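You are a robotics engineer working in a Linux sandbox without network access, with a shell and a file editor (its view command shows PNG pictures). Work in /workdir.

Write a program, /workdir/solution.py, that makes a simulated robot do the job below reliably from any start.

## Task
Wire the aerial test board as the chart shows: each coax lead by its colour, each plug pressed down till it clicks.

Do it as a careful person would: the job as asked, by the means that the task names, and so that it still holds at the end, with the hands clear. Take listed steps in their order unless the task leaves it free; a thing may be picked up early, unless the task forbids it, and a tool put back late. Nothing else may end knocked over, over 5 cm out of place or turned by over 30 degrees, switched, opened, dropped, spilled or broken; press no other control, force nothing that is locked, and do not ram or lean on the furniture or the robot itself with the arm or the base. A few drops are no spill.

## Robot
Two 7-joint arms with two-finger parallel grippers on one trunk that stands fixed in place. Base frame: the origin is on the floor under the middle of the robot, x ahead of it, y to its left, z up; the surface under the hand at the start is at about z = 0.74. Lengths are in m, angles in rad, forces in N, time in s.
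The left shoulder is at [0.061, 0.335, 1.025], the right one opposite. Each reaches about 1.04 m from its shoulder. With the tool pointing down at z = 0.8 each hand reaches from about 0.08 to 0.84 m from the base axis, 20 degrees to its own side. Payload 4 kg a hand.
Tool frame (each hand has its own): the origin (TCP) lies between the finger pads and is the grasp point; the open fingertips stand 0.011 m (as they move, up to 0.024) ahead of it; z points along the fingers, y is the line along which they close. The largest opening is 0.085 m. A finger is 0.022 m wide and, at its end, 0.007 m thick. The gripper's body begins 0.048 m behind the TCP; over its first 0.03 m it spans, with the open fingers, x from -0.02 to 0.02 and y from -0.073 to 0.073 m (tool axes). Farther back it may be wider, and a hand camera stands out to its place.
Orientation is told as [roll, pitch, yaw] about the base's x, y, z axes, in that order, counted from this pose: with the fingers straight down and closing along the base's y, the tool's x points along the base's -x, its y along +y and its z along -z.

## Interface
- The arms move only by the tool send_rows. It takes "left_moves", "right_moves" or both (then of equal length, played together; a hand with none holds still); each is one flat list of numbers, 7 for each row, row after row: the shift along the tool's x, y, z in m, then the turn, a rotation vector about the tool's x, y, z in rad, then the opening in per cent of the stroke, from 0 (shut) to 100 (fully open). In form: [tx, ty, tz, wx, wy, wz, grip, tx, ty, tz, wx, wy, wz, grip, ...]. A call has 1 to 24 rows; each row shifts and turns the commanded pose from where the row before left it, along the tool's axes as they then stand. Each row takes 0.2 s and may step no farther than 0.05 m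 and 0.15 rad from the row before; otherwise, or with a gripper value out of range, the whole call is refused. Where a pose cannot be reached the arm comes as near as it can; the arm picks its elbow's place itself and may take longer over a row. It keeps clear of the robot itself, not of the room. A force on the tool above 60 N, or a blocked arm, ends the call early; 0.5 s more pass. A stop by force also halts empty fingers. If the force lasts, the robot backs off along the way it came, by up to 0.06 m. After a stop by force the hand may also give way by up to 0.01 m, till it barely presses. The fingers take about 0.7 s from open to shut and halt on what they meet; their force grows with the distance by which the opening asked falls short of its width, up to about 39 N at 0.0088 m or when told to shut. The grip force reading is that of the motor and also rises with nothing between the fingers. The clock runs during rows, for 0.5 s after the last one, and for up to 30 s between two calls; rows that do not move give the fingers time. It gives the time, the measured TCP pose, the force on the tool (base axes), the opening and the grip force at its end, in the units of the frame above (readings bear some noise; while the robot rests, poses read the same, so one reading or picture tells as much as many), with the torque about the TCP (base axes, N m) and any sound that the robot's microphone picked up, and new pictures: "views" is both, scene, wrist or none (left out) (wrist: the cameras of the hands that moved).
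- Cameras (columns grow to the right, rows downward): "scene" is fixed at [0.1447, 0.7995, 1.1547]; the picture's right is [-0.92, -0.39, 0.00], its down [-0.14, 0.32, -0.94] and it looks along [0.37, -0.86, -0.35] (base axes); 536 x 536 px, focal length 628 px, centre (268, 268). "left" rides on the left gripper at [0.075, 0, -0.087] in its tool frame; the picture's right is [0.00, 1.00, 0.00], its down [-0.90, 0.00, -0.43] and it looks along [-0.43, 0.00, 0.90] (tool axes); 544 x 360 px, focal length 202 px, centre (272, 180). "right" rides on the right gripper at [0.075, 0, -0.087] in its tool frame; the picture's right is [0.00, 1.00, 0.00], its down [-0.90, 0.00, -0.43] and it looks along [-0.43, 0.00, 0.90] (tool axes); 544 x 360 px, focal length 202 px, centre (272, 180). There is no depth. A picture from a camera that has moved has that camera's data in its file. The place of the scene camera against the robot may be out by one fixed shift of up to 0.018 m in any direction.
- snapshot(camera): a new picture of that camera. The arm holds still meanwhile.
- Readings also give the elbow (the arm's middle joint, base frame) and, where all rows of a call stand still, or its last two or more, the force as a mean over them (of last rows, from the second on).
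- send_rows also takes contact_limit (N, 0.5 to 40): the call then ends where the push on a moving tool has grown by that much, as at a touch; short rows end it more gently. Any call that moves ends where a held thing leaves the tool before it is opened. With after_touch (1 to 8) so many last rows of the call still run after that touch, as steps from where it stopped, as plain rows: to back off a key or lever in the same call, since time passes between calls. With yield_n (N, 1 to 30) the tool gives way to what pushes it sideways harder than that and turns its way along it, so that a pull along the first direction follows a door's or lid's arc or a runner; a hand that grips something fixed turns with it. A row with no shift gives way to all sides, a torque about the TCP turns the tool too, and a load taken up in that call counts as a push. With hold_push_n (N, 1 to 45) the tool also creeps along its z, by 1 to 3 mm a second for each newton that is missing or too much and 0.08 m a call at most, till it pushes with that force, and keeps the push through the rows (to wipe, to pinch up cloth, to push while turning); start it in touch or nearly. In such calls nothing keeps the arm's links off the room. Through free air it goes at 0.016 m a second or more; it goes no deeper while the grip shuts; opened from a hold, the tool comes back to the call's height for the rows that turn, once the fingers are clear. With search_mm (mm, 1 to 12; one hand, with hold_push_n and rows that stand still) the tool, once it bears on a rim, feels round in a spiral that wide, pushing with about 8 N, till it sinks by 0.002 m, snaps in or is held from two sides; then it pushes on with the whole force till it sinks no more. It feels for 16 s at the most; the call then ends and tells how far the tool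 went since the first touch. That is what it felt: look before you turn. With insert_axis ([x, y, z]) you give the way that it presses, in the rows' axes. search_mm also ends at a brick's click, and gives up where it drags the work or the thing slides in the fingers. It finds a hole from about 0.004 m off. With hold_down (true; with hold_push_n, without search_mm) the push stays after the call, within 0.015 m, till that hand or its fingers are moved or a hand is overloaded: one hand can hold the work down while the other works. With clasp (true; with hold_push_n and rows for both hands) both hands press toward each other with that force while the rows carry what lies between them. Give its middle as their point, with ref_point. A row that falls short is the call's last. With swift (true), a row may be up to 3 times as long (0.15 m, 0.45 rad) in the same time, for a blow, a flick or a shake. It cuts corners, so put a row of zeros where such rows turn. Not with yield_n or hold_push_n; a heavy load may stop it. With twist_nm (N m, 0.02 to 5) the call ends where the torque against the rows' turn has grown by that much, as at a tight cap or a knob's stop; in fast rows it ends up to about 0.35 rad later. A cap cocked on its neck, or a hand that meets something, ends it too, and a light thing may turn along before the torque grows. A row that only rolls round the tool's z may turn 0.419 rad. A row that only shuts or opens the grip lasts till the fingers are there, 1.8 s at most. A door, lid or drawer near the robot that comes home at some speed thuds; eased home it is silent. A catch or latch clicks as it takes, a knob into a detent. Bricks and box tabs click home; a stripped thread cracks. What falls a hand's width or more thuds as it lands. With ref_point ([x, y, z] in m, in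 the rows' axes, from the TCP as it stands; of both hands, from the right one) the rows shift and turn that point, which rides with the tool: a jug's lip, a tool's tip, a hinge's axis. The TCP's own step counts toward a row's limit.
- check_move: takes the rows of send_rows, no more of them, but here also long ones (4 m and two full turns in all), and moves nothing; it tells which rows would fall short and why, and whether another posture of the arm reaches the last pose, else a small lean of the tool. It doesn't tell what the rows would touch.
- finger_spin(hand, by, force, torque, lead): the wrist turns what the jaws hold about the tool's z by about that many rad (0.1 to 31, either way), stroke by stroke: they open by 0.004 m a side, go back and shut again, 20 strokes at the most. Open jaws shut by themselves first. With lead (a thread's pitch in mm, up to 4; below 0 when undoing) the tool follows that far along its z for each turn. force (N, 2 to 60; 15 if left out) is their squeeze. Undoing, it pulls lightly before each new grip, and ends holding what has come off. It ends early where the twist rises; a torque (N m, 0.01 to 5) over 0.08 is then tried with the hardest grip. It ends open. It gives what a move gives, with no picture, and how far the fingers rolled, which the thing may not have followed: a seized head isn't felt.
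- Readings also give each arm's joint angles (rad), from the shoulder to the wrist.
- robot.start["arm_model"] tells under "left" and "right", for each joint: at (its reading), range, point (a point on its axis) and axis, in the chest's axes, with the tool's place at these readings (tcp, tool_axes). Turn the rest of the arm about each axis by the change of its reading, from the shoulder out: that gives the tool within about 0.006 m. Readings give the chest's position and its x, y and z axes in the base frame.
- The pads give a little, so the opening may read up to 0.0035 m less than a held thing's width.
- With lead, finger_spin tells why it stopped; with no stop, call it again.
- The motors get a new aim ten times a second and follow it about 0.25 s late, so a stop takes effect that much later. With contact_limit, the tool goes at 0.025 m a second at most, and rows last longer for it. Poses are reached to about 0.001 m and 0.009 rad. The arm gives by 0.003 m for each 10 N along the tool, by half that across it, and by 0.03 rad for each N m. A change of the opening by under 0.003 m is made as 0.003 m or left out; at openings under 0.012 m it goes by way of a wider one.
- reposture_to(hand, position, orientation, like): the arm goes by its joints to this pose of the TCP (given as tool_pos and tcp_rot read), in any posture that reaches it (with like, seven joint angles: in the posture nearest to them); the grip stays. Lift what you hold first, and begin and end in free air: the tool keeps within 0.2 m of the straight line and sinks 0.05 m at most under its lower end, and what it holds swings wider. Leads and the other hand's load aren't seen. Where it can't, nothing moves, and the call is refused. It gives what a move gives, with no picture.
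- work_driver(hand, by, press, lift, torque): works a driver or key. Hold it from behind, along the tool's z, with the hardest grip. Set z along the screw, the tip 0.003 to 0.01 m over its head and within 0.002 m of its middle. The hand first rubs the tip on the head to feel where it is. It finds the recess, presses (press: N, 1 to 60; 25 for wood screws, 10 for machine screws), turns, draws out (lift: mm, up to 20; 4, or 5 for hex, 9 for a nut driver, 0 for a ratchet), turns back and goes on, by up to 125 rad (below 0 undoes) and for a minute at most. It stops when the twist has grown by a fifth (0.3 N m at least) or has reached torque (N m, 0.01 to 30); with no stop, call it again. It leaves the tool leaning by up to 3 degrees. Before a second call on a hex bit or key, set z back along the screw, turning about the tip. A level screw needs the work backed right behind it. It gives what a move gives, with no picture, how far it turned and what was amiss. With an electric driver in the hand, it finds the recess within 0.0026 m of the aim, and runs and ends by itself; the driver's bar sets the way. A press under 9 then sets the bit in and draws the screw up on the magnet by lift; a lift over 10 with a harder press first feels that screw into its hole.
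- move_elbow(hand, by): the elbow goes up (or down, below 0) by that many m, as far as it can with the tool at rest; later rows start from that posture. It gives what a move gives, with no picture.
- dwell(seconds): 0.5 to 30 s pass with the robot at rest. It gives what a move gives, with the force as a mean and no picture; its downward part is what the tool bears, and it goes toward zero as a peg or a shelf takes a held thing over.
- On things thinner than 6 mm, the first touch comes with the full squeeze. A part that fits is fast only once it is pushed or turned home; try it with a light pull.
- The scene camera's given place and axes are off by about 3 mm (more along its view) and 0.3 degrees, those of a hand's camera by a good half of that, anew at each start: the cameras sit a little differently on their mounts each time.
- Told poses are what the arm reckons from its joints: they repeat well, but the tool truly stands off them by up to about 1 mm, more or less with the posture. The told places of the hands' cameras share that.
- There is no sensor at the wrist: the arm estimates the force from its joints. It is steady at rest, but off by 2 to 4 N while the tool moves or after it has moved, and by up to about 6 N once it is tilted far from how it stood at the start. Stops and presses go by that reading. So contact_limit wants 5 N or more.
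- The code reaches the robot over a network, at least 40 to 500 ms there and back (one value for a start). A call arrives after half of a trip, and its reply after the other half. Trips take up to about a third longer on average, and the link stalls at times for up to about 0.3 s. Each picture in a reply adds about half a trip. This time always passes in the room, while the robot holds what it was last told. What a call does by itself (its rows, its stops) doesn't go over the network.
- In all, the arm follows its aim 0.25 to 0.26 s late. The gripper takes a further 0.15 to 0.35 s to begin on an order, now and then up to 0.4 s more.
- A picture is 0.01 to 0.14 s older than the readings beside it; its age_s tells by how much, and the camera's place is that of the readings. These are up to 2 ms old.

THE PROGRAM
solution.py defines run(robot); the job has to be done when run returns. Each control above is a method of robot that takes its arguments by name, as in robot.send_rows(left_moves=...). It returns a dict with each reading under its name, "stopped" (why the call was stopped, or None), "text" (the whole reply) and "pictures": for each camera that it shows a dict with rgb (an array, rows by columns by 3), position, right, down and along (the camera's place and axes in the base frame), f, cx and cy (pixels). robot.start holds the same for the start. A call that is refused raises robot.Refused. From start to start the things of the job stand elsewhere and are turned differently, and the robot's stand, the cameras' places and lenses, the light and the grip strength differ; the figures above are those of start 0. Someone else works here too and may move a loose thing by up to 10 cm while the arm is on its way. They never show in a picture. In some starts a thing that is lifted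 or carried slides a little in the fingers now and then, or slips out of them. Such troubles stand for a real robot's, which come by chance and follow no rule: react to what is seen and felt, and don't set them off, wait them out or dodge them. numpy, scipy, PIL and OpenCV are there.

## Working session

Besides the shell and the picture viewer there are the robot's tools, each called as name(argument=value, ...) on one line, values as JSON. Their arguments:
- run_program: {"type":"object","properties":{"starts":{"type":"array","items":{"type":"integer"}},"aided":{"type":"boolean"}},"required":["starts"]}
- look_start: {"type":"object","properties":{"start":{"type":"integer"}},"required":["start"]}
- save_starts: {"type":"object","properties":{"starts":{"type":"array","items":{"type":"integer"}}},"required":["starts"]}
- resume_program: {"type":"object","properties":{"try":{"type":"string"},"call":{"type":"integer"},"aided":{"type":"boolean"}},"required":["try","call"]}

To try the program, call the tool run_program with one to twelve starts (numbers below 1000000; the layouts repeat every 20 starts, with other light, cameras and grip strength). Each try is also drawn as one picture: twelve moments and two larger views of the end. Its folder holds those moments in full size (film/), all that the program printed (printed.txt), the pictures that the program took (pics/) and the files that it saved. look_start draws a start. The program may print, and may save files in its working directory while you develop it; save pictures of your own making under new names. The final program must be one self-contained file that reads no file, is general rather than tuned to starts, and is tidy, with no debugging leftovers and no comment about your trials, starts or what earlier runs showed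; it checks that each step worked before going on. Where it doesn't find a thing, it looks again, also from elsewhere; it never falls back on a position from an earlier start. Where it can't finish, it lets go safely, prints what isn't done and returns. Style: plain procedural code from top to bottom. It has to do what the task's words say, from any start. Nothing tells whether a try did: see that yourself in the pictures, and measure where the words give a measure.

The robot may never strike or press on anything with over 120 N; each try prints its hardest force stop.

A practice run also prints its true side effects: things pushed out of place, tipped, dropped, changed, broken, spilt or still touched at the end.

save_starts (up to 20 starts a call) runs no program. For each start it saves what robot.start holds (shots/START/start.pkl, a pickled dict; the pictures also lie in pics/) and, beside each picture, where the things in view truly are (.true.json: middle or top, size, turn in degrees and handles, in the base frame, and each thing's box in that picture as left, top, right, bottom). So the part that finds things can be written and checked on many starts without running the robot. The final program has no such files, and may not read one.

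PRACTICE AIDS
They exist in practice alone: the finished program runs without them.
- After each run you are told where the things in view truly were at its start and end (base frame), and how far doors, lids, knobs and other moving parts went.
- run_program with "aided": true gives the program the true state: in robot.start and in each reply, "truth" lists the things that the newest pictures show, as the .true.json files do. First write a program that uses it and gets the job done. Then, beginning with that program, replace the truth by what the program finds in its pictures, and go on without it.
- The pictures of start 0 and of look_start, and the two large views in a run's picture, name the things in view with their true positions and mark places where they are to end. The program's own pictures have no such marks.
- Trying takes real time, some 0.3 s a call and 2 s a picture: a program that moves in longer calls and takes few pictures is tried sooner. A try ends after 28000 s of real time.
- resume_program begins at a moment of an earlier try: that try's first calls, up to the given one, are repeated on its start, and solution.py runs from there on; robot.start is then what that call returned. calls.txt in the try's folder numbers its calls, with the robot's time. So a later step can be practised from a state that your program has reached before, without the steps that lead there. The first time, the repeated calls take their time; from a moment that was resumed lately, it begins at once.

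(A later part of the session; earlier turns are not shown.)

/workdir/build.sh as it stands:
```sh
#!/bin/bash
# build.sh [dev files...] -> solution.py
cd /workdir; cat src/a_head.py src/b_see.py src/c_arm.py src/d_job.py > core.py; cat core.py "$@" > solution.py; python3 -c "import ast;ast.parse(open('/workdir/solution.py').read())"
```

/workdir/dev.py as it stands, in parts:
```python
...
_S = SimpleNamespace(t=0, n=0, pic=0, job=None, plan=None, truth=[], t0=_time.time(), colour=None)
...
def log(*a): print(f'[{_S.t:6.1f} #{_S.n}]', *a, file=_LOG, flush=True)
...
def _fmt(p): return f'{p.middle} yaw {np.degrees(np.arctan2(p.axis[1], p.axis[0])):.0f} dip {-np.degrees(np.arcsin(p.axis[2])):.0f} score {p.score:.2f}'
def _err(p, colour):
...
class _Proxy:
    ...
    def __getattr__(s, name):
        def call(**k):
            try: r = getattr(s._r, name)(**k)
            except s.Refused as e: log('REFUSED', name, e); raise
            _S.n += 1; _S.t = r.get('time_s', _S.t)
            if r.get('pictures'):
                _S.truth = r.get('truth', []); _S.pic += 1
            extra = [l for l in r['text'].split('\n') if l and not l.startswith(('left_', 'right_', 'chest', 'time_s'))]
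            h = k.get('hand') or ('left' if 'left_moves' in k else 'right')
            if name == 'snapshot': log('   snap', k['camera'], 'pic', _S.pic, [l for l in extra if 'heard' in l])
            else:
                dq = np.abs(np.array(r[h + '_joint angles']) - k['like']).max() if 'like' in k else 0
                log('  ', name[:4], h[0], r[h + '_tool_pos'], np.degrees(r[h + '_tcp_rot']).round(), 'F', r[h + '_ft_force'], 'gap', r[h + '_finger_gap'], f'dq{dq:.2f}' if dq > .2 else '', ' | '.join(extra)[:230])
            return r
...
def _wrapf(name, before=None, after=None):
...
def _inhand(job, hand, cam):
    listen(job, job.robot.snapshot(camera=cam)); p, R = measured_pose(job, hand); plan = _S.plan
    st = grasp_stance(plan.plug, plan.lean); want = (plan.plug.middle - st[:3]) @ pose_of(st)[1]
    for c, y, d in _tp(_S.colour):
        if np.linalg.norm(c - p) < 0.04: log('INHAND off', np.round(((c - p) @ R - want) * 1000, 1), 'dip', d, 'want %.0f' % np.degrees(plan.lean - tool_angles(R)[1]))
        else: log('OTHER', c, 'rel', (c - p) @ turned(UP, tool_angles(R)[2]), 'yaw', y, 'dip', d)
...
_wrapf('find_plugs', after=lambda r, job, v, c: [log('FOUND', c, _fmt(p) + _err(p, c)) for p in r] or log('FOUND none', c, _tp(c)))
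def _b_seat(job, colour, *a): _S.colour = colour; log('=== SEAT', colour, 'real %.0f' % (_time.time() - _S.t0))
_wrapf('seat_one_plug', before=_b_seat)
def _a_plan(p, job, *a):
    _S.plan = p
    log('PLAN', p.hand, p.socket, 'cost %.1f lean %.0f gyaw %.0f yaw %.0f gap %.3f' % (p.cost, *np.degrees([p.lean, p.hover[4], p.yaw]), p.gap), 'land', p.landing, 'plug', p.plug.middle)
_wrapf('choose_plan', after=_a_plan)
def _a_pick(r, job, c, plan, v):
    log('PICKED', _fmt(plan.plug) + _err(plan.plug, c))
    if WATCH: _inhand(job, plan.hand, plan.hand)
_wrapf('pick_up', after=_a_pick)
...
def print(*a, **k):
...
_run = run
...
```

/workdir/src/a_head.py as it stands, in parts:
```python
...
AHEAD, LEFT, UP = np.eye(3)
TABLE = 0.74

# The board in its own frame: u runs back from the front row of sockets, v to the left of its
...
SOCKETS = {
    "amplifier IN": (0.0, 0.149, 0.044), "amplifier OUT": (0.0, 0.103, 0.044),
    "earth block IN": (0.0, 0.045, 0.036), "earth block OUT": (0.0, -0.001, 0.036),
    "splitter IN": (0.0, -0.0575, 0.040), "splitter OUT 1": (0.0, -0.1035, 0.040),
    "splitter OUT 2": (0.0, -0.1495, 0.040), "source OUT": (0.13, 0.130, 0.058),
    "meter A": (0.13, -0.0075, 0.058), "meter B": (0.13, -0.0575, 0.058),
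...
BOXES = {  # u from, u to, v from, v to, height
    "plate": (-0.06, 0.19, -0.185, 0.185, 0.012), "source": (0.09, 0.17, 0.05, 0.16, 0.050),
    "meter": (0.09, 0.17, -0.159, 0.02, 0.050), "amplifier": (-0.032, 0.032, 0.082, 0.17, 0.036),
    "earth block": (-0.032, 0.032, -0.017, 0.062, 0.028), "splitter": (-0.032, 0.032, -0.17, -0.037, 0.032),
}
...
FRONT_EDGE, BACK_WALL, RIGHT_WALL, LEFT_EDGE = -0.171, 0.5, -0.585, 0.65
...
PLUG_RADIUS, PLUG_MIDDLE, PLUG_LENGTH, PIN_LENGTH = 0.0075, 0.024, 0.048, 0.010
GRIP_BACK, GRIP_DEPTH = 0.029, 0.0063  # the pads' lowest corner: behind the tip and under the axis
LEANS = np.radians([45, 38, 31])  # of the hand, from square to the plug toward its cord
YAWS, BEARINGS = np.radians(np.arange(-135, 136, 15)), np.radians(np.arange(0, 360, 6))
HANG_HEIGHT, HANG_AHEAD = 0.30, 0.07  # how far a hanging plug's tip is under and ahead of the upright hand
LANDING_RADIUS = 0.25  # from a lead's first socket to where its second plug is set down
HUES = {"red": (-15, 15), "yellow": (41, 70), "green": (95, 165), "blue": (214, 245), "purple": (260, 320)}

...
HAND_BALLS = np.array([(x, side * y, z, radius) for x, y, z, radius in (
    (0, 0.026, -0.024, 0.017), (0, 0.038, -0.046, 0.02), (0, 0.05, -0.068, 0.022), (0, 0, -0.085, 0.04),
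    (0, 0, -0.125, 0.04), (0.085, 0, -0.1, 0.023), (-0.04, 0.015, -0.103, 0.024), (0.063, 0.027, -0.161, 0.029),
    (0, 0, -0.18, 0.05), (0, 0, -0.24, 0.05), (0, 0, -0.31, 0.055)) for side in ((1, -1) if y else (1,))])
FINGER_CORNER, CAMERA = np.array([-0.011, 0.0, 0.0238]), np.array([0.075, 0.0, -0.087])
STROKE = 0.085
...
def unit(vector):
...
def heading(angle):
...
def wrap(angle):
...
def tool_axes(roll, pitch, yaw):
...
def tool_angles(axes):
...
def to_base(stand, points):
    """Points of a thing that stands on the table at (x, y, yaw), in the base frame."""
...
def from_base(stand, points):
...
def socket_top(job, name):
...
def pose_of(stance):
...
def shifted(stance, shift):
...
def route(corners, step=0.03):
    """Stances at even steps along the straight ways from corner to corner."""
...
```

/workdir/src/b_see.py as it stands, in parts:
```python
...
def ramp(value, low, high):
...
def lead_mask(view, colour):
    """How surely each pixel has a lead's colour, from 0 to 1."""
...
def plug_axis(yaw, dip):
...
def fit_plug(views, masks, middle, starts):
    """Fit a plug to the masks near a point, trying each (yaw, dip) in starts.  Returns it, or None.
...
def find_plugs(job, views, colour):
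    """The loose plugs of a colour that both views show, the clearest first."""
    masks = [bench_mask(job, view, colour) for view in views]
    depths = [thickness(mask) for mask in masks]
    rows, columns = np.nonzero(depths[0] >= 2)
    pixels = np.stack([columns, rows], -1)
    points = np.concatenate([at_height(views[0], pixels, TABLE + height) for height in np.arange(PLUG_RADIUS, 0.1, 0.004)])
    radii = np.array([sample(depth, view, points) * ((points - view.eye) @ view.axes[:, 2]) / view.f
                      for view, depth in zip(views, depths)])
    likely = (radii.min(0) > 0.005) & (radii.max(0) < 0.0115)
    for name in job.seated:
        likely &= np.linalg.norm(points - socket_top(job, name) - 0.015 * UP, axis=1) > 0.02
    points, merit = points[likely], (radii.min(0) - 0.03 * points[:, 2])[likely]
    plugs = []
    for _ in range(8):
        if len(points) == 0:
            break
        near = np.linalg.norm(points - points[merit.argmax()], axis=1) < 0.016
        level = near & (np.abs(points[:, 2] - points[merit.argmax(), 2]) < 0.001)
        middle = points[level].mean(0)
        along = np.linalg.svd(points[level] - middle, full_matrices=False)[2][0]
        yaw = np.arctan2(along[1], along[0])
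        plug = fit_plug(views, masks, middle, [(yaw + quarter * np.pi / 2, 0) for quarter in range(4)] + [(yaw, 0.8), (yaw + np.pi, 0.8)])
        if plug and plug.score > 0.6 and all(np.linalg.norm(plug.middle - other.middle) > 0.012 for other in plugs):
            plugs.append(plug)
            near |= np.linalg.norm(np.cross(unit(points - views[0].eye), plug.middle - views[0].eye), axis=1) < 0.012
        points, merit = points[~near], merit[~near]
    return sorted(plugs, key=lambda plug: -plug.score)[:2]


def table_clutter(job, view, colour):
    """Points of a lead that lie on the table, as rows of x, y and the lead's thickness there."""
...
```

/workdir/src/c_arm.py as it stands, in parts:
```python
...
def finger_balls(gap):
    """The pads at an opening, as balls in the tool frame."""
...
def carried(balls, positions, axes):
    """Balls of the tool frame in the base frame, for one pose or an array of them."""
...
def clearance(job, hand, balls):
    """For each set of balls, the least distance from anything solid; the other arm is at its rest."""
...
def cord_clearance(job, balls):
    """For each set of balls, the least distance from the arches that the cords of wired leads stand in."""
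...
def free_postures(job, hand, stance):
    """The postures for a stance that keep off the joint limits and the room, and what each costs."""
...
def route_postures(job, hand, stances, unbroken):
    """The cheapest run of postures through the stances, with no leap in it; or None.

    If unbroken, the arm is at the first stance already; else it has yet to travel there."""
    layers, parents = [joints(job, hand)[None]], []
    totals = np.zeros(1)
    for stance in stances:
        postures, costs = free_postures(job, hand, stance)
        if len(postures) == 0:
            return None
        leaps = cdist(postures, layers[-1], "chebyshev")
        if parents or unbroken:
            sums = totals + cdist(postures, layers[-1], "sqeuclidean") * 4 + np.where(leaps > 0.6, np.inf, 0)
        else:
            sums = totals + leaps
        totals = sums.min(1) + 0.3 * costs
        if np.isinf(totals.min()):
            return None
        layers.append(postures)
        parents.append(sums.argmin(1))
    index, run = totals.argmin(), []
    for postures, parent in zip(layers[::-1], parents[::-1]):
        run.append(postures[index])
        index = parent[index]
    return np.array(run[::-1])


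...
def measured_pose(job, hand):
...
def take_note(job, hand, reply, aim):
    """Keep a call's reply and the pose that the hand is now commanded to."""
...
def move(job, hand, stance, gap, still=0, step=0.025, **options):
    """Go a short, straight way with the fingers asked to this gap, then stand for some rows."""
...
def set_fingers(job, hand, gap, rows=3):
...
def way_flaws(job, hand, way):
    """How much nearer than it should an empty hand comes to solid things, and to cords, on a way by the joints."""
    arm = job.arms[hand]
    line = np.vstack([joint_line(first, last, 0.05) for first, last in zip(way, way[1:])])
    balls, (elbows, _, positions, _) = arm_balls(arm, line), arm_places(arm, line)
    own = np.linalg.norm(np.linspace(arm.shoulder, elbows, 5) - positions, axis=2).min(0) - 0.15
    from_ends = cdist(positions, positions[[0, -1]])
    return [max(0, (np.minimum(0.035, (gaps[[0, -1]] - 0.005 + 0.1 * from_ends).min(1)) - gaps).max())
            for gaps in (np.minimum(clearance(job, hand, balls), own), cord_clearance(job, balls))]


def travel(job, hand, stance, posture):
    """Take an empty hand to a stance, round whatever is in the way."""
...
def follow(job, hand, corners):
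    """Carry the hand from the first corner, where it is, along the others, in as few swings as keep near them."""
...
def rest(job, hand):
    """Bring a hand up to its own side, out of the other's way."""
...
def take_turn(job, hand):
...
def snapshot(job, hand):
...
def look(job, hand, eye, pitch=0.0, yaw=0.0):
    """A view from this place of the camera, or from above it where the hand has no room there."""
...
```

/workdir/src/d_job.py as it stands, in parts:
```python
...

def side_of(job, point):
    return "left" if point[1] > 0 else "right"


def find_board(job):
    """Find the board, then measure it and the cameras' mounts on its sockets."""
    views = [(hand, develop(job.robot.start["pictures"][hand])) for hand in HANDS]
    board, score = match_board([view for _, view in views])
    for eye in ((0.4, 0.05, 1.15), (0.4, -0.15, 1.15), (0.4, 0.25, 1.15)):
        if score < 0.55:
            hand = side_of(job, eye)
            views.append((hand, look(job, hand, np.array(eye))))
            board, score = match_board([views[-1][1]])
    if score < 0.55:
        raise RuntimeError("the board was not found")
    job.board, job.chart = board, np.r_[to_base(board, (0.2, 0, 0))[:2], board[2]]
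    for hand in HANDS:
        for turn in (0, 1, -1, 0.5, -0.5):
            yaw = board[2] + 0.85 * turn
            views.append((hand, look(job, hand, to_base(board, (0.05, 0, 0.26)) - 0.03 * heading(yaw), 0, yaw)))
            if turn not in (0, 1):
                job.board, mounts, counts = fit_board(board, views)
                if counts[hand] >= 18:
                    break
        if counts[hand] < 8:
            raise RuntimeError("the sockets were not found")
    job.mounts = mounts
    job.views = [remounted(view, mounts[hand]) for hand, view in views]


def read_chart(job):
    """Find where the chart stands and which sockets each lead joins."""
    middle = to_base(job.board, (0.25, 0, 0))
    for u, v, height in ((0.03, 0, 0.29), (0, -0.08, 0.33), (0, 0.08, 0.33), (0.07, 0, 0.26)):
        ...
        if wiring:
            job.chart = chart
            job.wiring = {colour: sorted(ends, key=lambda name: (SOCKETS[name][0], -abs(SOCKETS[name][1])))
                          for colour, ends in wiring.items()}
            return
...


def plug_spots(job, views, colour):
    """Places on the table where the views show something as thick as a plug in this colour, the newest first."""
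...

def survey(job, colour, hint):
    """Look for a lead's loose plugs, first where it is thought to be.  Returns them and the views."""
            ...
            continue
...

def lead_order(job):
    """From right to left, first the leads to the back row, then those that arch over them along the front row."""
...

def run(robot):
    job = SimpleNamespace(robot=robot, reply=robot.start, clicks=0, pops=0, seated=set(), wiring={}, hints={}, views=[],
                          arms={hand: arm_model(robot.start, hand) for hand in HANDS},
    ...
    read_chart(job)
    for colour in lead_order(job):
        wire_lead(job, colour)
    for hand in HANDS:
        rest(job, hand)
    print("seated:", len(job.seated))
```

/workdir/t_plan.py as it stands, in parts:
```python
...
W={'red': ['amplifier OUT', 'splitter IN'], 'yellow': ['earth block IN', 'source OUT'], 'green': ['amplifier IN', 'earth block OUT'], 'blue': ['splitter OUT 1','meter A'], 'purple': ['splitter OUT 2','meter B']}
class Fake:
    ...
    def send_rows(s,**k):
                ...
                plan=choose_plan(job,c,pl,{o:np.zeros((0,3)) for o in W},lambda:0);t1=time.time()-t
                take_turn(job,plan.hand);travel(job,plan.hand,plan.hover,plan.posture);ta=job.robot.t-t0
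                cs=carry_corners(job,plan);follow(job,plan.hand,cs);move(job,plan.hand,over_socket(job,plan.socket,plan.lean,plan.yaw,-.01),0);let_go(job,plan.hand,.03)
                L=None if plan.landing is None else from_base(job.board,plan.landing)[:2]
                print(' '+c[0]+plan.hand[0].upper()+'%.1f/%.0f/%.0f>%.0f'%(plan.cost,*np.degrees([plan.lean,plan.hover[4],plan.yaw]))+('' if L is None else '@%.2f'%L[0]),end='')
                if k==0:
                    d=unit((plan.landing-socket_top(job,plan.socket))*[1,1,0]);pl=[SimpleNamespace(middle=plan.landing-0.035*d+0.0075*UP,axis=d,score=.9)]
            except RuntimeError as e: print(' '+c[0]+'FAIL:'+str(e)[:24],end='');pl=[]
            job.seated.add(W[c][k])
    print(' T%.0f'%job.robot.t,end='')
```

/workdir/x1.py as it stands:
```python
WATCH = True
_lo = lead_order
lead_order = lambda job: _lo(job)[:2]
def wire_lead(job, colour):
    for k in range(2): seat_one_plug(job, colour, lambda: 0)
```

View /workdir/v/v.png

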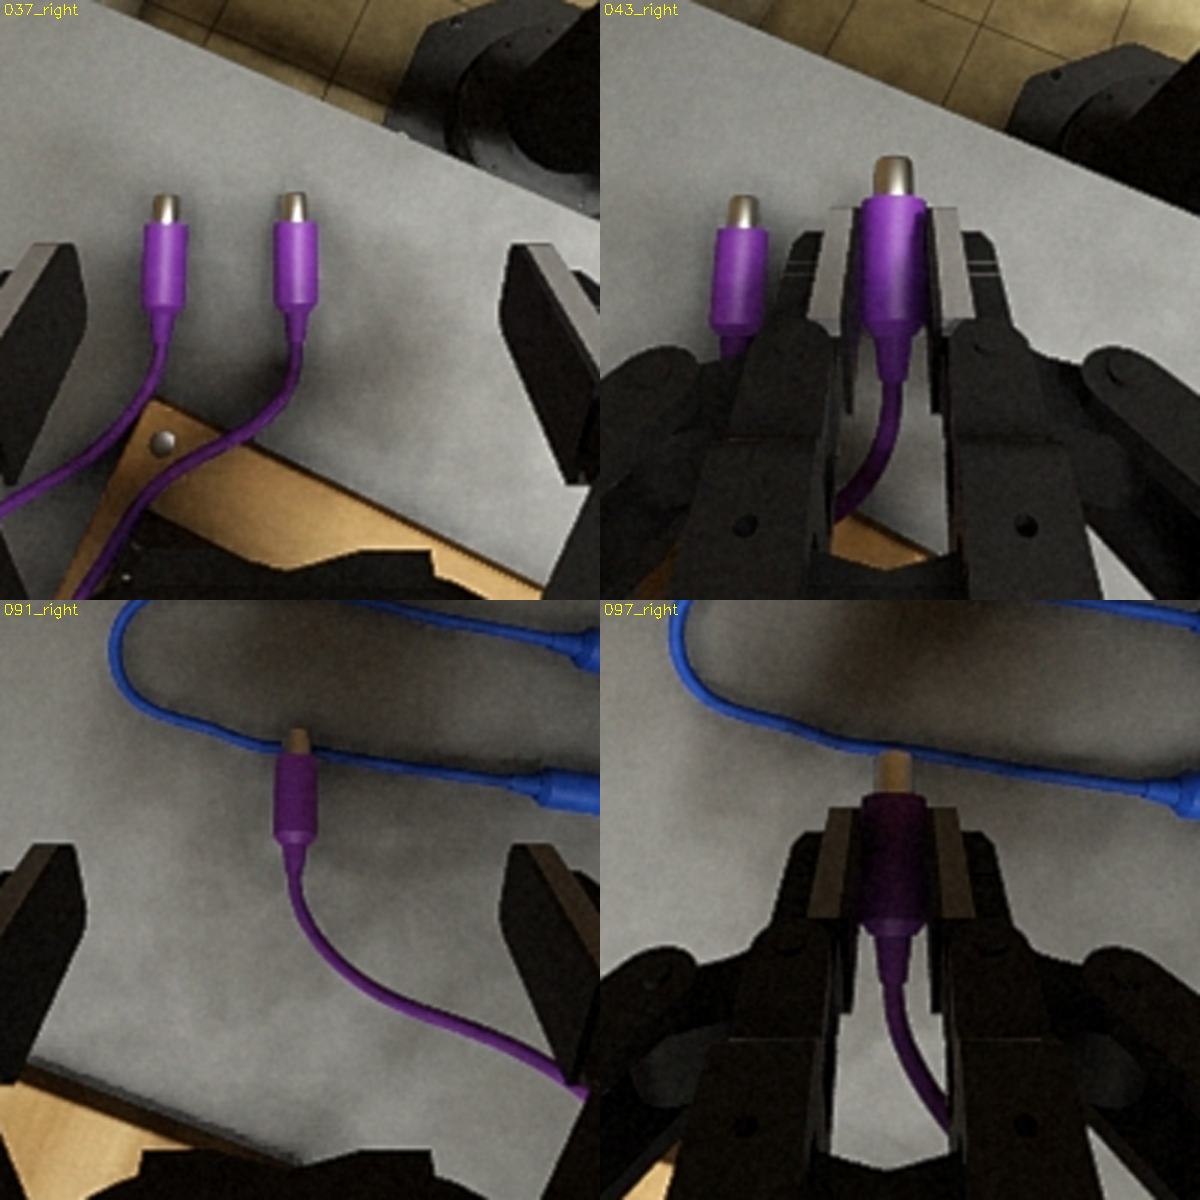

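```bash
cd /workdir; cp -r src src_011; python3 - <<'E'
import re
def sub(f,a,b):
    s=open(f).read(); assert s.count(a)==1,(f,a,s.count(a)); open(f,'w').write(s.replace(a,b))
sub('src/c_arm.py',"            sums = totals + leaps\n","            sums = totals + 2 * leaps ** 2\n")
sub('src/c_arm.py',"""    own = np.linalg.norm(np.linspace(arm.shoulder, elbows, 5) - positions, axis=2).min(0) - 0.15
""","""    own = np.linalg.norm(np.linspace(arm.shoulder, elbows, 5) - positions, axis=2).min(0) - 0.15
    own = np.minimum(own, CEILING - positions[:, 2])
""")
sub('src/a_head.py',"TABLE = 0.74\n","TABLE, CEILING = 0.74, 1.6\n")
sub('src/a_head.py',"LANDING_RADIUS = 0.25  # from a lead's first socket to where its second plug is set down\n",
"LANDING_RADIUS = 0.245  # from a lead's first socket to where the tip of its second plug is set down\nSTEEP = np.radians(55)  # a plug that dips more than this is gripped from any side\n")
sub('src/b_see.py',"""    for name in job.seated:
        likely &= np.linalg.norm(points - socket_top(job, name) - 0.015 * UP, axis=1) > 0.02
    points, merit""","""    standing = [socket_top(job, name) + (PLUG_MIDDLE - PIN_LENGTH) * UP for name in job.seated & set(job.wiring[colour])]
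    for middle in standing:
        likely &= np.linalg.norm(points - middle, axis=1) > 0.02
    points, merit""")
sub('src/b_see.py',"""        if plug and plug.score > 0.6 and all(np.linalg.norm(plug.middle - other.middle) > 0.012 for other in plugs):
""","""        if (plug and plug.score > 0.6 and all(np.linalg.norm(plug.middle - other.middle) > 0.012 for other in plugs)
                and all(np.linalg.norm(plug.middle - other) > 0.035 for other in standing)):
""")
s=open('src/d_job.py').read()
head=s[:s.index('def survey(')].replace("def side_of(job, point)","def side_of(point)").replace("side_of(job, eye)","side_of(eye)")
head=head.replace("""sorted(ends, key=lambda name: (SOCKETS[name][0], -abs(SOCKETS[name][1])))
                          for colour, ends in wiring.items()}""","XX").replace("{colour: XX","wiring")
open('src/d_job.py','w').write(head+'''def survey(job, colour, hints, tries):
    """Look for a lead's loose plugs, first where they are thought to be.  Returns them and the views."""
    bench = [to_base(job.board, (u, v, 0)) for u, v in ((0, 0.35), (0, -0.33), (-0.08, 0), (0.1, 0), (0.15, 0.4), (0.15, -0.35),
                                                       (-0.15, 0.3), (-0.15, -0.3))]
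    spots, visited = hints + plug_spots(job, job.views, colour)[:2] + bench, []
    while spots and len(visited) < tries:
        spot = spots.pop(0)
        if any(np.linalg.norm(spot - other) < 0.04 for other in visited):
            continue
        visited.append(spot)
        u, v, _ = from_base(job.board, spot)
        middle = to_base(job.board, (max(u - 0.07, -0.19), np.clip(v, RIGHT_WALL + 0.19, LEFT_EDGE - 0.1), 0.25))
        views = [look(job, side_of(middle), middle + aside * LEFT, 0.3) for aside in (0.07, -0.07)]
        job.views = job.views[-9:] + views
        plugs = find_plugs(job, views, colour)
        near = [plug for plug in plugs if np.linalg.norm((plug.middle - spot)[:2]) < 0.1]
        if near:
            return near, views
        spots = [np.r_[plug.middle[:2], TABLE] for plug in plugs] + plug_spots(job, views, colour)[:1] + spots
    raise RuntimeError("no loose plug was found")


# ---------------------------------------------------------------- planning

def holding(lean, tip, dip, yaw):
    """The stance that puts a held plug's tip at a point, dipped by an angle and pointing against the yaw."""
    axis = plug_axis(yaw + np.pi, dip)
    corner = tip - GRIP_BACK * axis + GRIP_DEPTH * plug_axis(yaw + np.pi, dip + np.pi / 2)
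    return np.r_[corner - tool_axes(0, lean - dip, yaw) @ FINGER_CORNER, lean - dip, yaw]


def grasp_yaws(plug):
    """The yaws at which the fingers can close on a plug."""
    yaws = [np.arctan2(-plug.axis[1], -plug.axis[0])]
    if -plug.axis[2] > np.sin(STEEP):
        yaws += [yaw for yaw in YAWS if abs(plug.axis @ heading(yaw + np.pi / 2)) < 0.3]
    return yaws


def grasp_stance(plug, lean, yaw, away=0.0):
    """The stance that grips a plug, or the one so far back on the way to it."""
    dip = np.arctan2(-plug.axis[2], -plug.axis @ heading(yaw))
    tip = plug.middle + PLUG_MIDDLE * plug_axis(yaw + np.pi, dip) + away * plug_axis(yaw + np.pi, (dip - np.pi) / 2)
    return holding(lean, tip, dip, yaw)


def over_socket(job, name, lean, yaw, height):
    return holding(lean, socket_top(job, name) + height * UP, np.pi / 2, yaw)


def stance_cost(job, hand, stance, gap):
    """How tight a stance is for the hand and the arm; infinite where it cannot be taken."""
    body, fingers = carried(HAND_BALLS, *pose_of(stance)), carried(finger_balls(gap), *pose_of(stance))
    room = clearance(job, hand, body)
    if room < 0.003 or clearance(job, hand, fingers) < 0.0003:
        return np.inf
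    costs = free_postures(job, hand, stance)[1]
    pressed = max(0, -cord_clearance(job, np.vstack([body, fingers])))
    return 2 * ramp(room, 0.025, 0.003) + 80 * pressed + costs.min(initial=np.inf) + ramp(len(costs), 16, 0)


def finger_room(plug, yaw, colour, clutter):
    """How far the table is free of leads beside the place where a plug is gripped."""
    room, grip = 1.0, plug.middle - (GRIP_BACK - PLUG_MIDDLE) * plug.axis
    for other, points in clutter.items():
        along, beside = np.abs((points - grip) @ heading(yaw)), np.abs((points - grip) @ heading(yaw + np.pi / 2))
        room = beside[(along < 0.011) & (beside > (0.013 if other == colour else 0.008))].min(initial=room)
    return room if grip[2] < TABLE + 0.03 else 1.0


def seat_costs(job, hand, lean, name):
    """What it costs to come to a socket with each of the yaws."""
    seats = [over_socket(job, name, lean, yaw, -PIN_LENGTH - 0.002) for yaw in YAWS]
    return np.array([stance_cost(job, hand, seat, 0.03) + stance_cost(job, hand, drawn_back(seat, 0.06), 0.03) / 2 for seat in seats])


def drawn_back(stance, distance):
    return shifted(stance, -distance * pose_of(stance)[1][:, 2])


def cord_costs(bearings):
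    """What it costs, by yaw and bearing, that the cord has to leave the socket past the hand."""
    return 3 * ramp(-np.cos(np.subtract.outer(YAWS, bearings)), 0, 1)


def landing_costs(job, colour, first, second, clutter):
    """What it costs to set the second plug down at each of the bearings from the first socket, and to fetch it."""
    foot = np.r_[socket_top(job, first)[:2], TABLE]
    others = np.vstack([points[:, :2] for other, points in clutter.items() if other != colour] + [(9, 9)])
    standing = np.array([socket_top(job, name)[:2] for name in job.seated] + [(9, 9)])
    later = SimpleNamespace(**{**vars(job), "seated": job.seated | {first}})
    seats = {(hand, lean): seat_costs(later, hand, lean, second) for hand in HANDS for lean in LEANS}
    costs = np.full(len(BEARINGS), np.inf)
    for index, bearing in enumerate(BEARINGS):
        way = foot + np.outer(np.linspace(0, LANDING_RADIUS, 26), heading(bearing))
        place = way[-8:]
        u, v, _ = from_base(job.board, place).T
        edge = min((u - FRONT_EDGE).min(), (LEFT_EDGE - v).min())
        plate = np.maximum(BOXES["plate"][0] - u, np.abs(v) - BOXES["plate"][3]).min()
        if edge < 0.035 or plate < 0 or clearance(job, "left", np.c_[place + 0.05 * UP, np.zeros(8)]) < 0.049:
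            continue
        plug = SimpleNamespace(middle=way[-5] + 0.012 * UP, axis=plug_axis(bearing, 0.3))
        fetch = min(stance_cost(later, hand, grasp_stance(plug, lean, bearing + np.pi), 0.03)
                    + (seat + 0.5 * np.abs(wrap(YAWS - bearing - np.pi))).min() for (hand, lean), seat in seats.items())
        costs[index] = (fetch + 3 * ramp(edge, 0.09, 0.035) + 3 * ramp(plate, 0.06, 0)
                        + 2 * ramp(cdist(place[:, :2], others).min(), 0.05, 0) + ramp(cdist(way[:, :2], standing).min(), 0.04, 0))
    return costs


def carry_corners(job, plan):
    """The way of a held plug from just over where it lay to just over its socket."""
    lean, grasp = plan.lean, grasp_stance(plan.plug, plan.lean, plan.side)
    yaw = grasp[4] + wrap(plan.yaw - grasp[4])
    lifted, arrived = shifted(grasp, 0.04 * UP), over_socket(job, plan.socket, lean, yaw, 0.05)
    if plan.landing is not None:
        raised = np.r_[plan.plug.middle[:2], TABLE + HANG_HEIGHT + 0.07, 0, grasp[4]]
        hanging = np.r_[plan.landing - HANG_AHEAD * heading(yaw) + HANG_HEIGHT * UP, 0, yaw]
        inward = unit((arrived[:3] - plan.landing) * [1, 1, 0])
        low = np.r_[plan.landing + 0.11 * inward + 0.15 * UP, arrived[3] / 2, yaw]
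        return [lifted, raised, shifted(hanging, 0.07 * UP), shifted(hanging, -0.03 * UP), low, arrived]
    anchor = socket_top(job, plan.anchor)
    start, end = (unit((stance[:3] - anchor) * [1, 1, 0]) for stance in (lifted, arrived))
    past = anchor + (0.13 if start @ end > 0 else 0.09) * unit(start + end)
    return [lifted, np.r_[past[:2], TABLE + 0.15, 0, (grasp[4] + yaw) / 2], arrived]


def socket_options(job, colour, clutter, chance):
    """The ways to end a carry: each a hand, its lean, a socket, the yaw there and the other plug's place, with a cost."""
    options = []
    for socket, other in (job.wiring[colour], job.wiring[colour][::-1]):
        top = socket_top(job, socket)
        if socket in job.seated:
            continue
        if other in job.seated:
            toward = socket_top(job, other) - top
            cords, landings = cord_costs(np.arctan2(toward[1], toward[0])), [None] * len(YAWS)
        else:
            table = cord_costs(BEARINGS) + landing_costs(job, colour, socket, other, clutter) + [chance() for _ in BEARINGS]
            cords = table.min(1)
            landings = [np.r_[top[:2], TABLE] + LANDING_RADIUS * heading(bearing) for bearing in BEARINGS[table.argmin(1)]]
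        options += [dict(cost=cost, hand=hand, lean=lean, socket=socket, anchor=other, yaw=yaw, landing=landing)
                    for hand in HANDS for lean in LEANS
                    for yaw, cost, landing in zip(YAWS, seat_costs(job, hand, lean, socket) + cords, landings) if np.isfinite(cost)]
    return options


def grasp_options(job, colour, plugs, clutter, hand, lean):
    """The ways for a hand to take one of the plugs: each a plug, the hand's yaw and its opening, with a cost."""
    options = []
    for plug in plugs:
        for yaw in grasp_yaws(plug):
            room = finger_room(plug, yaw, colour, clutter)
            gap = np.clip(2 * (room - 0.009), 0.023, 0.032)
            cost = (stance_cost(job, hand, grasp_stance(plug, lean, yaw), gap) + 4 * ramp(room, 0.024, 0.014) + 5 * (1 - plug.score)
                    + 2 * abs(plug.axis[2]) + 5 * abs(plug.axis @ heading(yaw + np.pi / 2)))
            if np.isfinite(cost):
                options.append(dict(cost=cost, plug=plug, side=yaw, gap=gap))
    return options


def choose_plan(job, colour, plugs, clutter, chance):
    """The cheapest pair of a grasp and a way to a socket that an arm can carry through in one sweep."""
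    grasps = {(hand, lean): grasp_options(job, colour, plugs, clutter, hand, lean) for hand in HANDS for lean in LEANS}
    plans = [SimpleNamespace(**{**grasp, **seat, "cost": grasp["cost"] + seat["cost"] + 0.5 * abs(wrap(seat["yaw"] - grasp["side"])) + chance()})
             for seat in socket_options(job, colour, clutter, chance) for grasp in grasps[seat["hand"], seat["lean"]]]
    for plan in sorted(plans, key=lambda plan: plan.cost)[:80]:
        corners = [grasp_stance(plan.plug, plan.lean, plan.side, away) for away in (HOVER, 0)] + carry_corners(job, plan)
        body = np.array([carried(HAND_BALLS, *pose_of(stance)) for stance in route(corners[2:])])
        if clearance(job, plan.hand, body).min() < 0.015:
            continue
        seat = over_socket(job, plan.socket, plan.lean, corners[-1][4], -PIN_LENGTH)
        postures = route_postures(job, plan.hand, route(corners + [seat], 0.04), False)
        if postures is not None:
            plan.posture = postures[0]
            return plan
    raise RuntimeError("no hand can bring the plug to its socket")


# ---------------------------------------------------------------- handling

def holds_plug(job, hand):
    return abs(job.reply[hand + "_finger_gap"] - 2 * PLUG_RADIUS) < 0.0015


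def aimed_stance(job, hand):
    return np.r_[job.aims[hand][0], tool_angles(job.aims[hand][1])[1:]]


def let_go(job, hand, gap):
    """Open a little, draw back along the fingers and upward, then open wide."""
    set_fingers(job, hand, gap, 5)
    back = drawn_back(aimed_stance(job, hand), 0.045)
    move(job, hand, back, gap, step=0.015)
    move(job, hand, shifted(drawn_back(back, 0.04), 0.06 * UP), gap)
    set_fingers(job, hand, STROKE)


def sight_plug(job, colour, plan):
    """Measure the chosen plug again from close by, from both sides of it."""
    hover, views = grasp_stance(plan.plug, plan.lean, plan.side, HOVER), []
    for aside in (0.04, -0.04):
        stance = shifted(hover, aside * heading(plan.side + np.pi / 2))
        if clearance(job, plan.hand, carried(np.vstack([HAND_BALLS, finger_balls(STROKE)]), *pose_of(stance))) < 0.008:
            stance = hover
        move(job, plan.hand, stance, STROKE)
        views.append(snapshot(job, plan.hand))
    job.views += views
    axis = plan.plug.axis
    plug = fit_plug(views, [lead_mask(view, colour) for view in views], plan.plug.middle,
                    [(np.arctan2(axis[1], axis[0]), -np.arcsin(axis[2]))])
    if not plug or plug.score < 0.6 or np.linalg.norm(plug.middle - plan.plug.middle) > 0.012 or plug.axis @ axis < 0.9:
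        raise RuntimeError("the plug no longer lies where it was seen")
    plan.plug = plug
    if -plug.axis[2] < np.sin(STEEP):
        plan.side += wrap(grasp_yaws(plug)[0] - plan.side)


def pick_up(job, plan):
    """From over the plug, grip it and lift it a little."""
    hand, grasp = plan.hand, grasp_stance(plan.plug, plan.lean, plan.side)
    move(job, hand, grasp_stance(plan.plug, plan.lean, plan.side, HOVER - 0.01), plan.gap, still=2)
    move(job, hand, grasp_stance(plan.plug, plan.lean, plan.side, 0.02), plan.gap)
    if move(job, hand, grasp, plan.gap, contact_limit=10):
        set_fingers(job, hand, 0, 6)
    if not holds_plug(job, hand):
        raise RuntimeError("the plug was not gripped cleanly")
    move(job, hand, shifted(grasp, 0.04 * UP), 0, step=0.008)


def press_home(job, plan):
    """Feel the held plug into its socket and push till it clicks."""
    hand, clicks = plan.hand, job.clicks
    rim = over_socket(job, plan.socket, plan.lean, plan.yaw, 0)
    for width in (3, 5, 7):
        if not holds_plug(job, hand):
            break
        move(job, hand, shifted(rim, 0.015 * UP), 0, step=0.015)
        move(job, hand, shifted(rim, 0.003 * UP), 0, step=0.006, contact_limit=8)
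        down = -UP @ job.aims[hand][1]
        reply = job.robot.send_rows(**{hand + "_moves": [0] * 35}, hold_push_n=10, search_mm=width, insert_axis=down.tolist())
        take_note(job, hand, reply, None)
        job.aims[hand] = measured_pose(job, hand)
        if job.aims[hand][0][2] < rim[2] - 0.002:
            move(job, hand, shifted(aimed_stance(job, hand), -0.024 * UP), 0, step=0.0015, contact_limit=26)
            job.aims[hand] = measured_pose(job, hand)
        if job.clicks > clicks:
            return True
        move(job, hand, shifted(aimed_stance(job, hand), 0.02 * UP), 0, step=0.008)
    return False


def put_down(job, plan, corners):
    """Lay a held plug on the table again: a first plug on the landing place, a second where it lay."""
    here = aimed_stance(job, plan.hand)
    nearest = np.argmin([np.linalg.norm(corner[:3] - here[:3]) for corner in corners])
    here[4] = corners[nearest][4] + wrap(here[4] - corners[nearest][4])
    way = corners[nearest::-1]
    if plan.landing is not None:
        way = [corners[nearest], corners[-2], holding(plan.lean, plan.landing + (0.04 + PLUG_RADIUS) * UP, 0, corners[-1][4])]
    follow(job, plan.hand, [here] + way)
    move(job, plan.hand, shifted(way[-1], -0.038 * UP), 0, contact_limit=8)


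def carry_out(job, colour, plan):
    """Grip the planned plug, bring it to its socket and press it home."""
    corners = carry_corners(job, plan)
    try:
        pick_up(job, plan)
        follow(job, plan.hand, corners)
        if plan.landing is not None:
            job.hints[colour] = [plan.landing]
        if not press_home(job, plan):
            raise RuntimeError("the plug did not click")
        job.seated.add(plan.socket)
    except RuntimeError:
        if holds_plug(job, plan.hand):
            put_down(job, plan, corners)
        raise
    finally:
        let_go(job, plan.hand, plan.gap)


def seat_one_plug(job, colour, chance):
    """Find a loose plug of a lead and seat it.  Where a second plug is out of reach, the first is drawn out to lay it anew."""
    anchors = [name for name in job.wiring[colour] if name in job.seated]
    clutter = {}
    try:
        plugs, views = survey(job, colour, job.hints.get(colour, []), 3 if anchors else 10)
        clutter = {other: table_clutter(job, views[1], other) for other in HUES}
        plan = choose_plan(job, colour, plugs, clutter, chance)
    except RuntimeError as trouble:
        if not anchors:
            raise
        print(f"{colour} lead: {trouble}; drawing its first plug out again")
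        return lay_anew(job, colour, anchors[0], clutter, chance)
    job.hints[colour] = [np.r_[plan.plug.middle[:2], TABLE]]
    take_turn(job, plan.hand)
    travel(job, plan.hand, grasp_stance(plan.plug, plan.lean, plan.side, HOVER), plan.posture)
    sight_plug(job, colour, plan)
    carry_out(job, colour, plan)


def lay_anew(job, colour, anchor, clutter, chance):
    """Draw a lead's seated plug out, set the loose one down afresh and seat the first again."""
    plug = SimpleNamespace(middle=socket_top(job, anchor) + (PLUG_MIDDLE - PIN_LENGTH) * UP, axis=-UP, score=1.0)
    job.seated.remove(anchor)
    try:
        plan = choose_plan(job, colour, [plug], clutter, chance)
    finally:
        job.seated.add(anchor)
    take_turn(job, plan.hand)
    travel(job, plan.hand, grasp_stance(plug, plan.lean, plan.side, HOVER), plan.posture)
    job.seated.remove(anchor)
    carry_out(job, colour, plan)


def wire_lead(job, colour):
    dice = np.random.default_rng(0)
    for attempt in range(8):
        if not job.seated.issuperset(job.wiring[colour]):
            try:
                seat_one_plug(job, colour, lambda: max(0, attempt - 1) * 0.7 * dice.random())
            except RuntimeError as trouble:
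                print(f"{colour} lead: {trouble}")


'''+s[s.index('def lead_order('):])
sub('src/a_head.py',"STEEP =","HOVER = 0.08  # how far before its grip the hand takes a close look at a plug\nSTEEP =")
# dev
sub('dev.py',"st = grasp_stance(plan.plug, plan.lean)","st = grasp_stance(plan.plug, plan.lean, plan.side)")
sub('dev.py',"p.hover[4]","p.side")
sub('dev.py',"""def _a_pick(r, job, c, plan, v):
    log('PICKED', _fmt(plan.plug) + _err(plan.plug, c))
""","""_wrapf('sight_plug', after=lambda r, job, c, plan: log('SIGHT', _fmt(plan.plug) + _err(plan.plug, c)))
def _a_pick(r, job, plan):
""")
sub('dev.py',"f'dq{dq:.2f}' if dq > .2 else '', ' | '.join(extra)[:230])","f'dq{dq:.2f}' if dq > .2 else '', ' | '.join(extra)[:400], 'Q', np.round(r[h + '_joint angles'], 2))")
sub('dev.py',"if l and not l.startswith(('left_', 'right_', 'chest', 'time_s'))]","if l and not l.startswith(('left_', 'right_', 'chest', 'time_s')) and 'joints allow' not in l]")
sub('dev.py',"def _b_seat(job, colour, *a): _S.colour = colour; log(","def _b_seat(job, colour, *a):\n    _S.colour = colour; _pickle.dump(({k: v for k, v in vars(job).items() if k != 'robot'}, _S.n), open(f'state_{_S.n}.pkl', 'wb')); log(")
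sub('dev.py',"def run(robot):\n    try: _run(_Proxy(robot))","""RESUME = None
def _resume(robot):
    state, _S.n = _pickle.load(open(RESUME, 'rb')); job = SimpleNamespace(robot=robot, **state); _S.job = job
    wire_board(job)
def run(robot):
    try: (_resume if RESUME else _run)(_Proxy(robot))""")
sub('src/d_job.py',"""    for colour in lead_order(job):
        wire_lead(job, colour)
    for hand in HANDS:
        rest(job, hand)
    print("seated:", len(job.seated))
""","""    wire_board(job)
""")
sub('src/d_job.py',"def run(robot):","""def wire_board(job):
    for colour in lead_order(job):
        wire_lead(job, colour)
    for hand in HANDS:
        rest(job, hand)
    print("seated:", len(job.seated))


def run(robot):""")
sub('t_plan.py',"plan.hover,plan.posture","grasp_stance(plan.plug,plan.lean,plan.side,HOVER),plan.posture")
sub('t_plan.py',"plan.hover[4]","plan.side")
sub('t_plan.py',"cs=carry_corners(job,plan);","cs=carry_corners(job,plan);move(job,plan.hand,cs[0],0);")
sub('t_plan.py',"print(' '+c[0]+plan.hand[0].upper()","print(' '+c[0]+str(list(SOCKETS).index(plan.socket))+plan.hand[0].upper()")
sub('t_plan.py',"plan.landing-0.035*d+0.0075*UP,axis=d","plan.landing-0.035*d+0.013*UP,axis=unit(d-0.3*UP)")
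sub('t_plan.py',"            job.seated.add(W[c][k])","            job.seated.add(plan.socket if pl else W[c][k])")
E
./build.sh; (time python3 t_plan.py 0 1 2 3 4 5 6 7 8 9 > v/p1.txt) 2>&1 | grep real & python3 t_plan.py 10 11 12 13 14 15 16 17 18 19 > v/p2.txt; wait; cat v/p1.txt v/p2.txt
```

```text
real	1m56.967s

 0 [ 0.471 -0.086] p6R1.3/38/25>-45@0.00 p9R2.2/45/90>105 b5R2.3/38/-3>-45@-0.08 b8R2.2/45/72>-60 y7L0.7/45/6>30@0.01 y2R1.2/45/-60>-45 r1L1.5/38/-24>0@-0.00 r4L2.4/38/-90>0 g0L3.4/31/33>15@-0.05 g3L2.3/38/-78>0 T297
 1 [ 0.417 -0.035] p6R1.1/38/20>-45@0.00 p9R2.0/45/90>120 b5R2.2/45/-5>-45@0.14 b8L2.1/45/126>-120 y7L0.8/45/1>30@0.01 y2R1.2/45/-60>-45 r1L2.0/45/13>15@-0.05 r4L2.4/45/-78>-15 g0L4.1/38/-34>-135@-0.08 g3L2.4/45/-72>0 T315
 2 [ 0.42  -0.035] p6R0.8/38/-14>-45@0.12 p9R1.3/45/120>135 b5R2.3/38/16>-30@0.14 b8L2.1/45/126>-120 y7L0.8/45/2>30@0.01 y2R1.2/45/-60>-45 r1L2.0/45/10>15@-0.05 r4L2.4/38/-78>0 g0L4.9/31/-1>-135@-0.08 g3L2.4/45/-72>0 T314
 3 [ 0.417 -0.035] p6R0.7/38/-19>-45@0.12 p9R1.3/45/120>135 b5R2.8/38/-16>-30@0.14 b8L2.0/45/126>-135 y7L0.7/45/9>30@0.01 y2R1.2/45/-60>-45 r1L2.4/38/-4>15@-0.05 r4L2.4/45/-78>-15 g0L4.5/45/25>15@-0.05 g3L2.5/38/-78>0 T308
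 4 [ 0.371 -0.135] p6R1.3/38/-11>-60@0.12 p9R1.4/45/120>135 b5R2.4/38/22>-60@0.14 b8L2.1/45/126>-120 y7L1.0/38/-18>30@0.01 y2R1.2/45/-60>-45 r1L1.4/45/8>0@0.00 r4L2.6/45/-90>-15 g0L3.9/45/28>0@0.00 g3L2.7/45/-90>0 T306
 5 [0.469 0.014] p6R1.0/38/13>-30@-0.00 p9R1.6/45/90>120 b5R2.3/45/30>-30@0.14 b8L2.1/45/126>-120 y7L0.9/45/3>45@-0.03 y2R1.2/45/-48>-45 r1L2.3/45/4>15@-0.05 r4L2.3/38/-78>0 g0L4.3/45/3>-135@-0.08 g3R2.3/38/-72>0 T316
 6 [0.367 0.065] p6R0.7/45/-14>-30@0.12 p9R1.2/45/120>135 b5R2.1/45/-4>-30@0.14 b8L2.1/45/126>-120 y7L1.0/45/20>45@-0.03 y2R1.4/45/-48>-15 rFAIL:unseen rFAIL:unseen g0L4.3/45/-37>-135@-0.08 g3R2.7/45/-72>0 T269
 7 [ 0.521 -0.035] p6R0.6/45/-33>-30@0.00 p9R2.1/45/90>120 b5R2.3/38/-1>-30@-0.08 b8R2.2/45/72>-60 yFAIL:no hand can bring the pl yFAIL:unseen r1L1.8/45/35>0@-0.00 r4L2.4/38/-90>0 g0L3.8/31/-35>15@-0.05 g3L2.3/38/-78>0 T239
 8 [0.37  0.014] p6R0.8/45/-14>-45@0.12 p9R1.2/38/120>135 b5R2.0/45/-5>-30@0.14 b8L1.9/45/126>-135 y7L0.8/45/16>30@0.01 y2R1.3/45/-60>-45 r1L3.8/45/-8>-135@-0.08 r4R2.6/45/-72>-15 g0L5.0/38/10>-135@-0.08 g3R2.9/45/-72>0 T327
 9 [ 0.371 -0.035] p6R1.0/38/-2>-45@0.12 p9R1.2/38/120>135 b5R1.8/45/-34>-45@0.14 b8L1.9/45/126>-135 y7L1.0/45/-28>30@0.01 y2R1.2/45/-60>-45 r1L3.0/45/-7>30@-0.07 r4L2.5/45/-72>-15 g0L5.1/45/29>-135@-0.07 g3L2.9/45/-72>0 T320
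 10 [ 0.469 -0.085] p6R0.8/38/-18>-45@0.00 p9R1.6/45/90>120 b5R3.2/31/14>-45@0.14 b8R2.6/45/126>-60 y7L0.8/45/-8>30@0.01 y2R1.2/45/-60>-45 r1L1.4/45/23>0@-0.00 r4L2.4/38/-90>0 g0L3.5/31/-22>15@-0.05 g3L2.3/38/-78>0 T298
 11 [0.421 0.063] p6R0.5/38/-27>-30@-0.00 p9R1.5/45/90>135 b5R2.0/45/0>-15@0.14 b8L2.1/45/126>-120 y7L1.3/38/-12>30@0.13 y2L2.1/45/-90>30 r1L3.2/45/9>30@-0.08 r4R2.4/45/-72>-15 g0L4.4/38/11>-135@-0.08 g3R2.4/38/-72>0 T331
 12 [ 0.521 -0.085] p6R0.6/45/-29>-45@-0.00 p9R2.3/45/90>105 b5R2.4/45/25>-30@-0.08 b8R2.2/45/72>-60 y7L0.8/45/-1>30@0.01 y2R1.2/45/-60>-45 r1L1.2/45/19>0@0.00 r4L2.4/38/-90>0 g0L3.4/31/-12>0@0.00 g3L2.4/38/-90>0 T291
 13 [ 0.421 -0.036] p6R0.6/38/-35>-45@0.12 p9R1.3/45/120>135 b5R2.6/38/-14>-30@0.14 b8L2.1/45/126>-120 y7L0.8/45/-8>30@0.01 y2R1.2/45/-60>-45 r1L2.0/45/8>15@-0.05 r4L2.4/38/-78>0 g0L4.5/38/-7>-135@-0.08 g3L2.4/38/-72>0 T315
 14 [0.471 0.015] p6R1.0/38/25>-30@-0.00 p9R1.6/45/90>120 b5R2.1/38/-13>-30@0.14 b8L2.1/45/126>-120 y7L0.8/45/27>45@-0.03 y2R1.2/45/-48>-45 r1L2.7/31/-22>15@-0.05 r4L2.3/38/-78>0 g0L4.3/38/-6>-135@-0.08 g3R2.3/38/-72>0 T324
 15 [ 0.37  -0.035] p6R1.0/38/-6>-45@0.12 p9R1.3/45/120>135 b5R2.0/38/-28>-45@0.14 b8L2.1/45/126>-120 y7L0.9/45/-12>30@0.01 y2R1.2/45/-60>-45 r1L3.0/45/6>30@-0.08 r4L2.5/45/-72>-15 g0L4.8/38/1>-135@-0.08 g3L2.8/45/-72>0 T305
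 16 [0.37  0.015] p6R1.1/38/8>-45@0.08 p9R2.2/45/108>105 b5R2.1/45/-3>-30@0.14 b8L2.0/45/126>-135 y7L1.0/45/-8>30@0.01 y2R1.3/45/-60>-45 r1L4.2/38/19>-120@-0.08 r4R2.6/45/-72>-15 g0L4.9/38/3>-135@-0.08 g3R2.9/45/-72>0 T330
 17 [ 0.42  -0.084] p6R1.0/38/0>-60@0.12 p9R1.3/45/120>135 b5R2.4/38/18>-45@0.14 b8L2.1/45/126>-120 y7L0.5/45/25>30@0.01 y2R1.2/45/-60>-45 r1L1.7/45/28>0@0.00 r4L2.5/38/-90>0 g0L4.0/38/-26>15@-0.05 g3L2.4/38/-78>0 T300
 18 [ 0.37  -0.084] p6R1.0/38/-9>-60@0.12 p9R1.3/38/120>135 b5R2.1/38/-13>-45@0.14 b8L1.9/45/126>-135 y7L1.0/45/-29>30@0.01 y2R1.2/45/-60>-45 r1L2.1/45/-9>0@0.00 r4L2.6/45/-90>-15 g0L4.4/38/-30>-135@-0.08 g3L2.7/45/-72>0 T306
 19 [0.417 0.014] p6R0.8/38/-3>-30@-0.00 p9R1.6/45/90>120 b5R2.4/38/36>-30@0.14 b8L2.1/45/126>-120 y7L0.9/38/12>30@0.01 y2R1.2/45/-60>-45 r1L2.9/45/5>30@-0.07 r4R2.4/45/-72>-15 g0L4.3/38/-16>-135@-0.07 g3R2.5/38/-72>0 T338
```

```bash
cd /workdir; echo "WATCH = True" > x1.py; ./build.sh dev.py x1.py; cat > sm.py <<'E'
import sys,re,glob
# summary of logs: sm.py [-v] run...
V='-v' in sys.argv
for a in [x for x in sys.argv[1:] if x!='-v']:
  for f in sorted(glob.glob(f'runs/{a}*/log.txt')):
    print('#####',f)
    for l in open(f):
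        l=l.rstrip()
        m=re.search(r'INHAND off \[(.*?)\] dip (-?\d+) want (-?\d+)',l)
        if m:
            o=[float(x) for x in m[1].split()]
            if max(map(abs,o))>2.5 or abs(int(m[2])-int(m[3]))>5: print(l)
            continue
        if re.search(r'PRINT|REFUSED|Error|END|pop|thud|dq\d|stopped',l) or (V and re.search('PLAN|SIGHT|PRESSED|AFTER|FOUND',l)):
            l=re.sub(r'array|\s+(?=\s)|Q \[.*','',l); print(l[:210])
E
```

```text
(no output)
```

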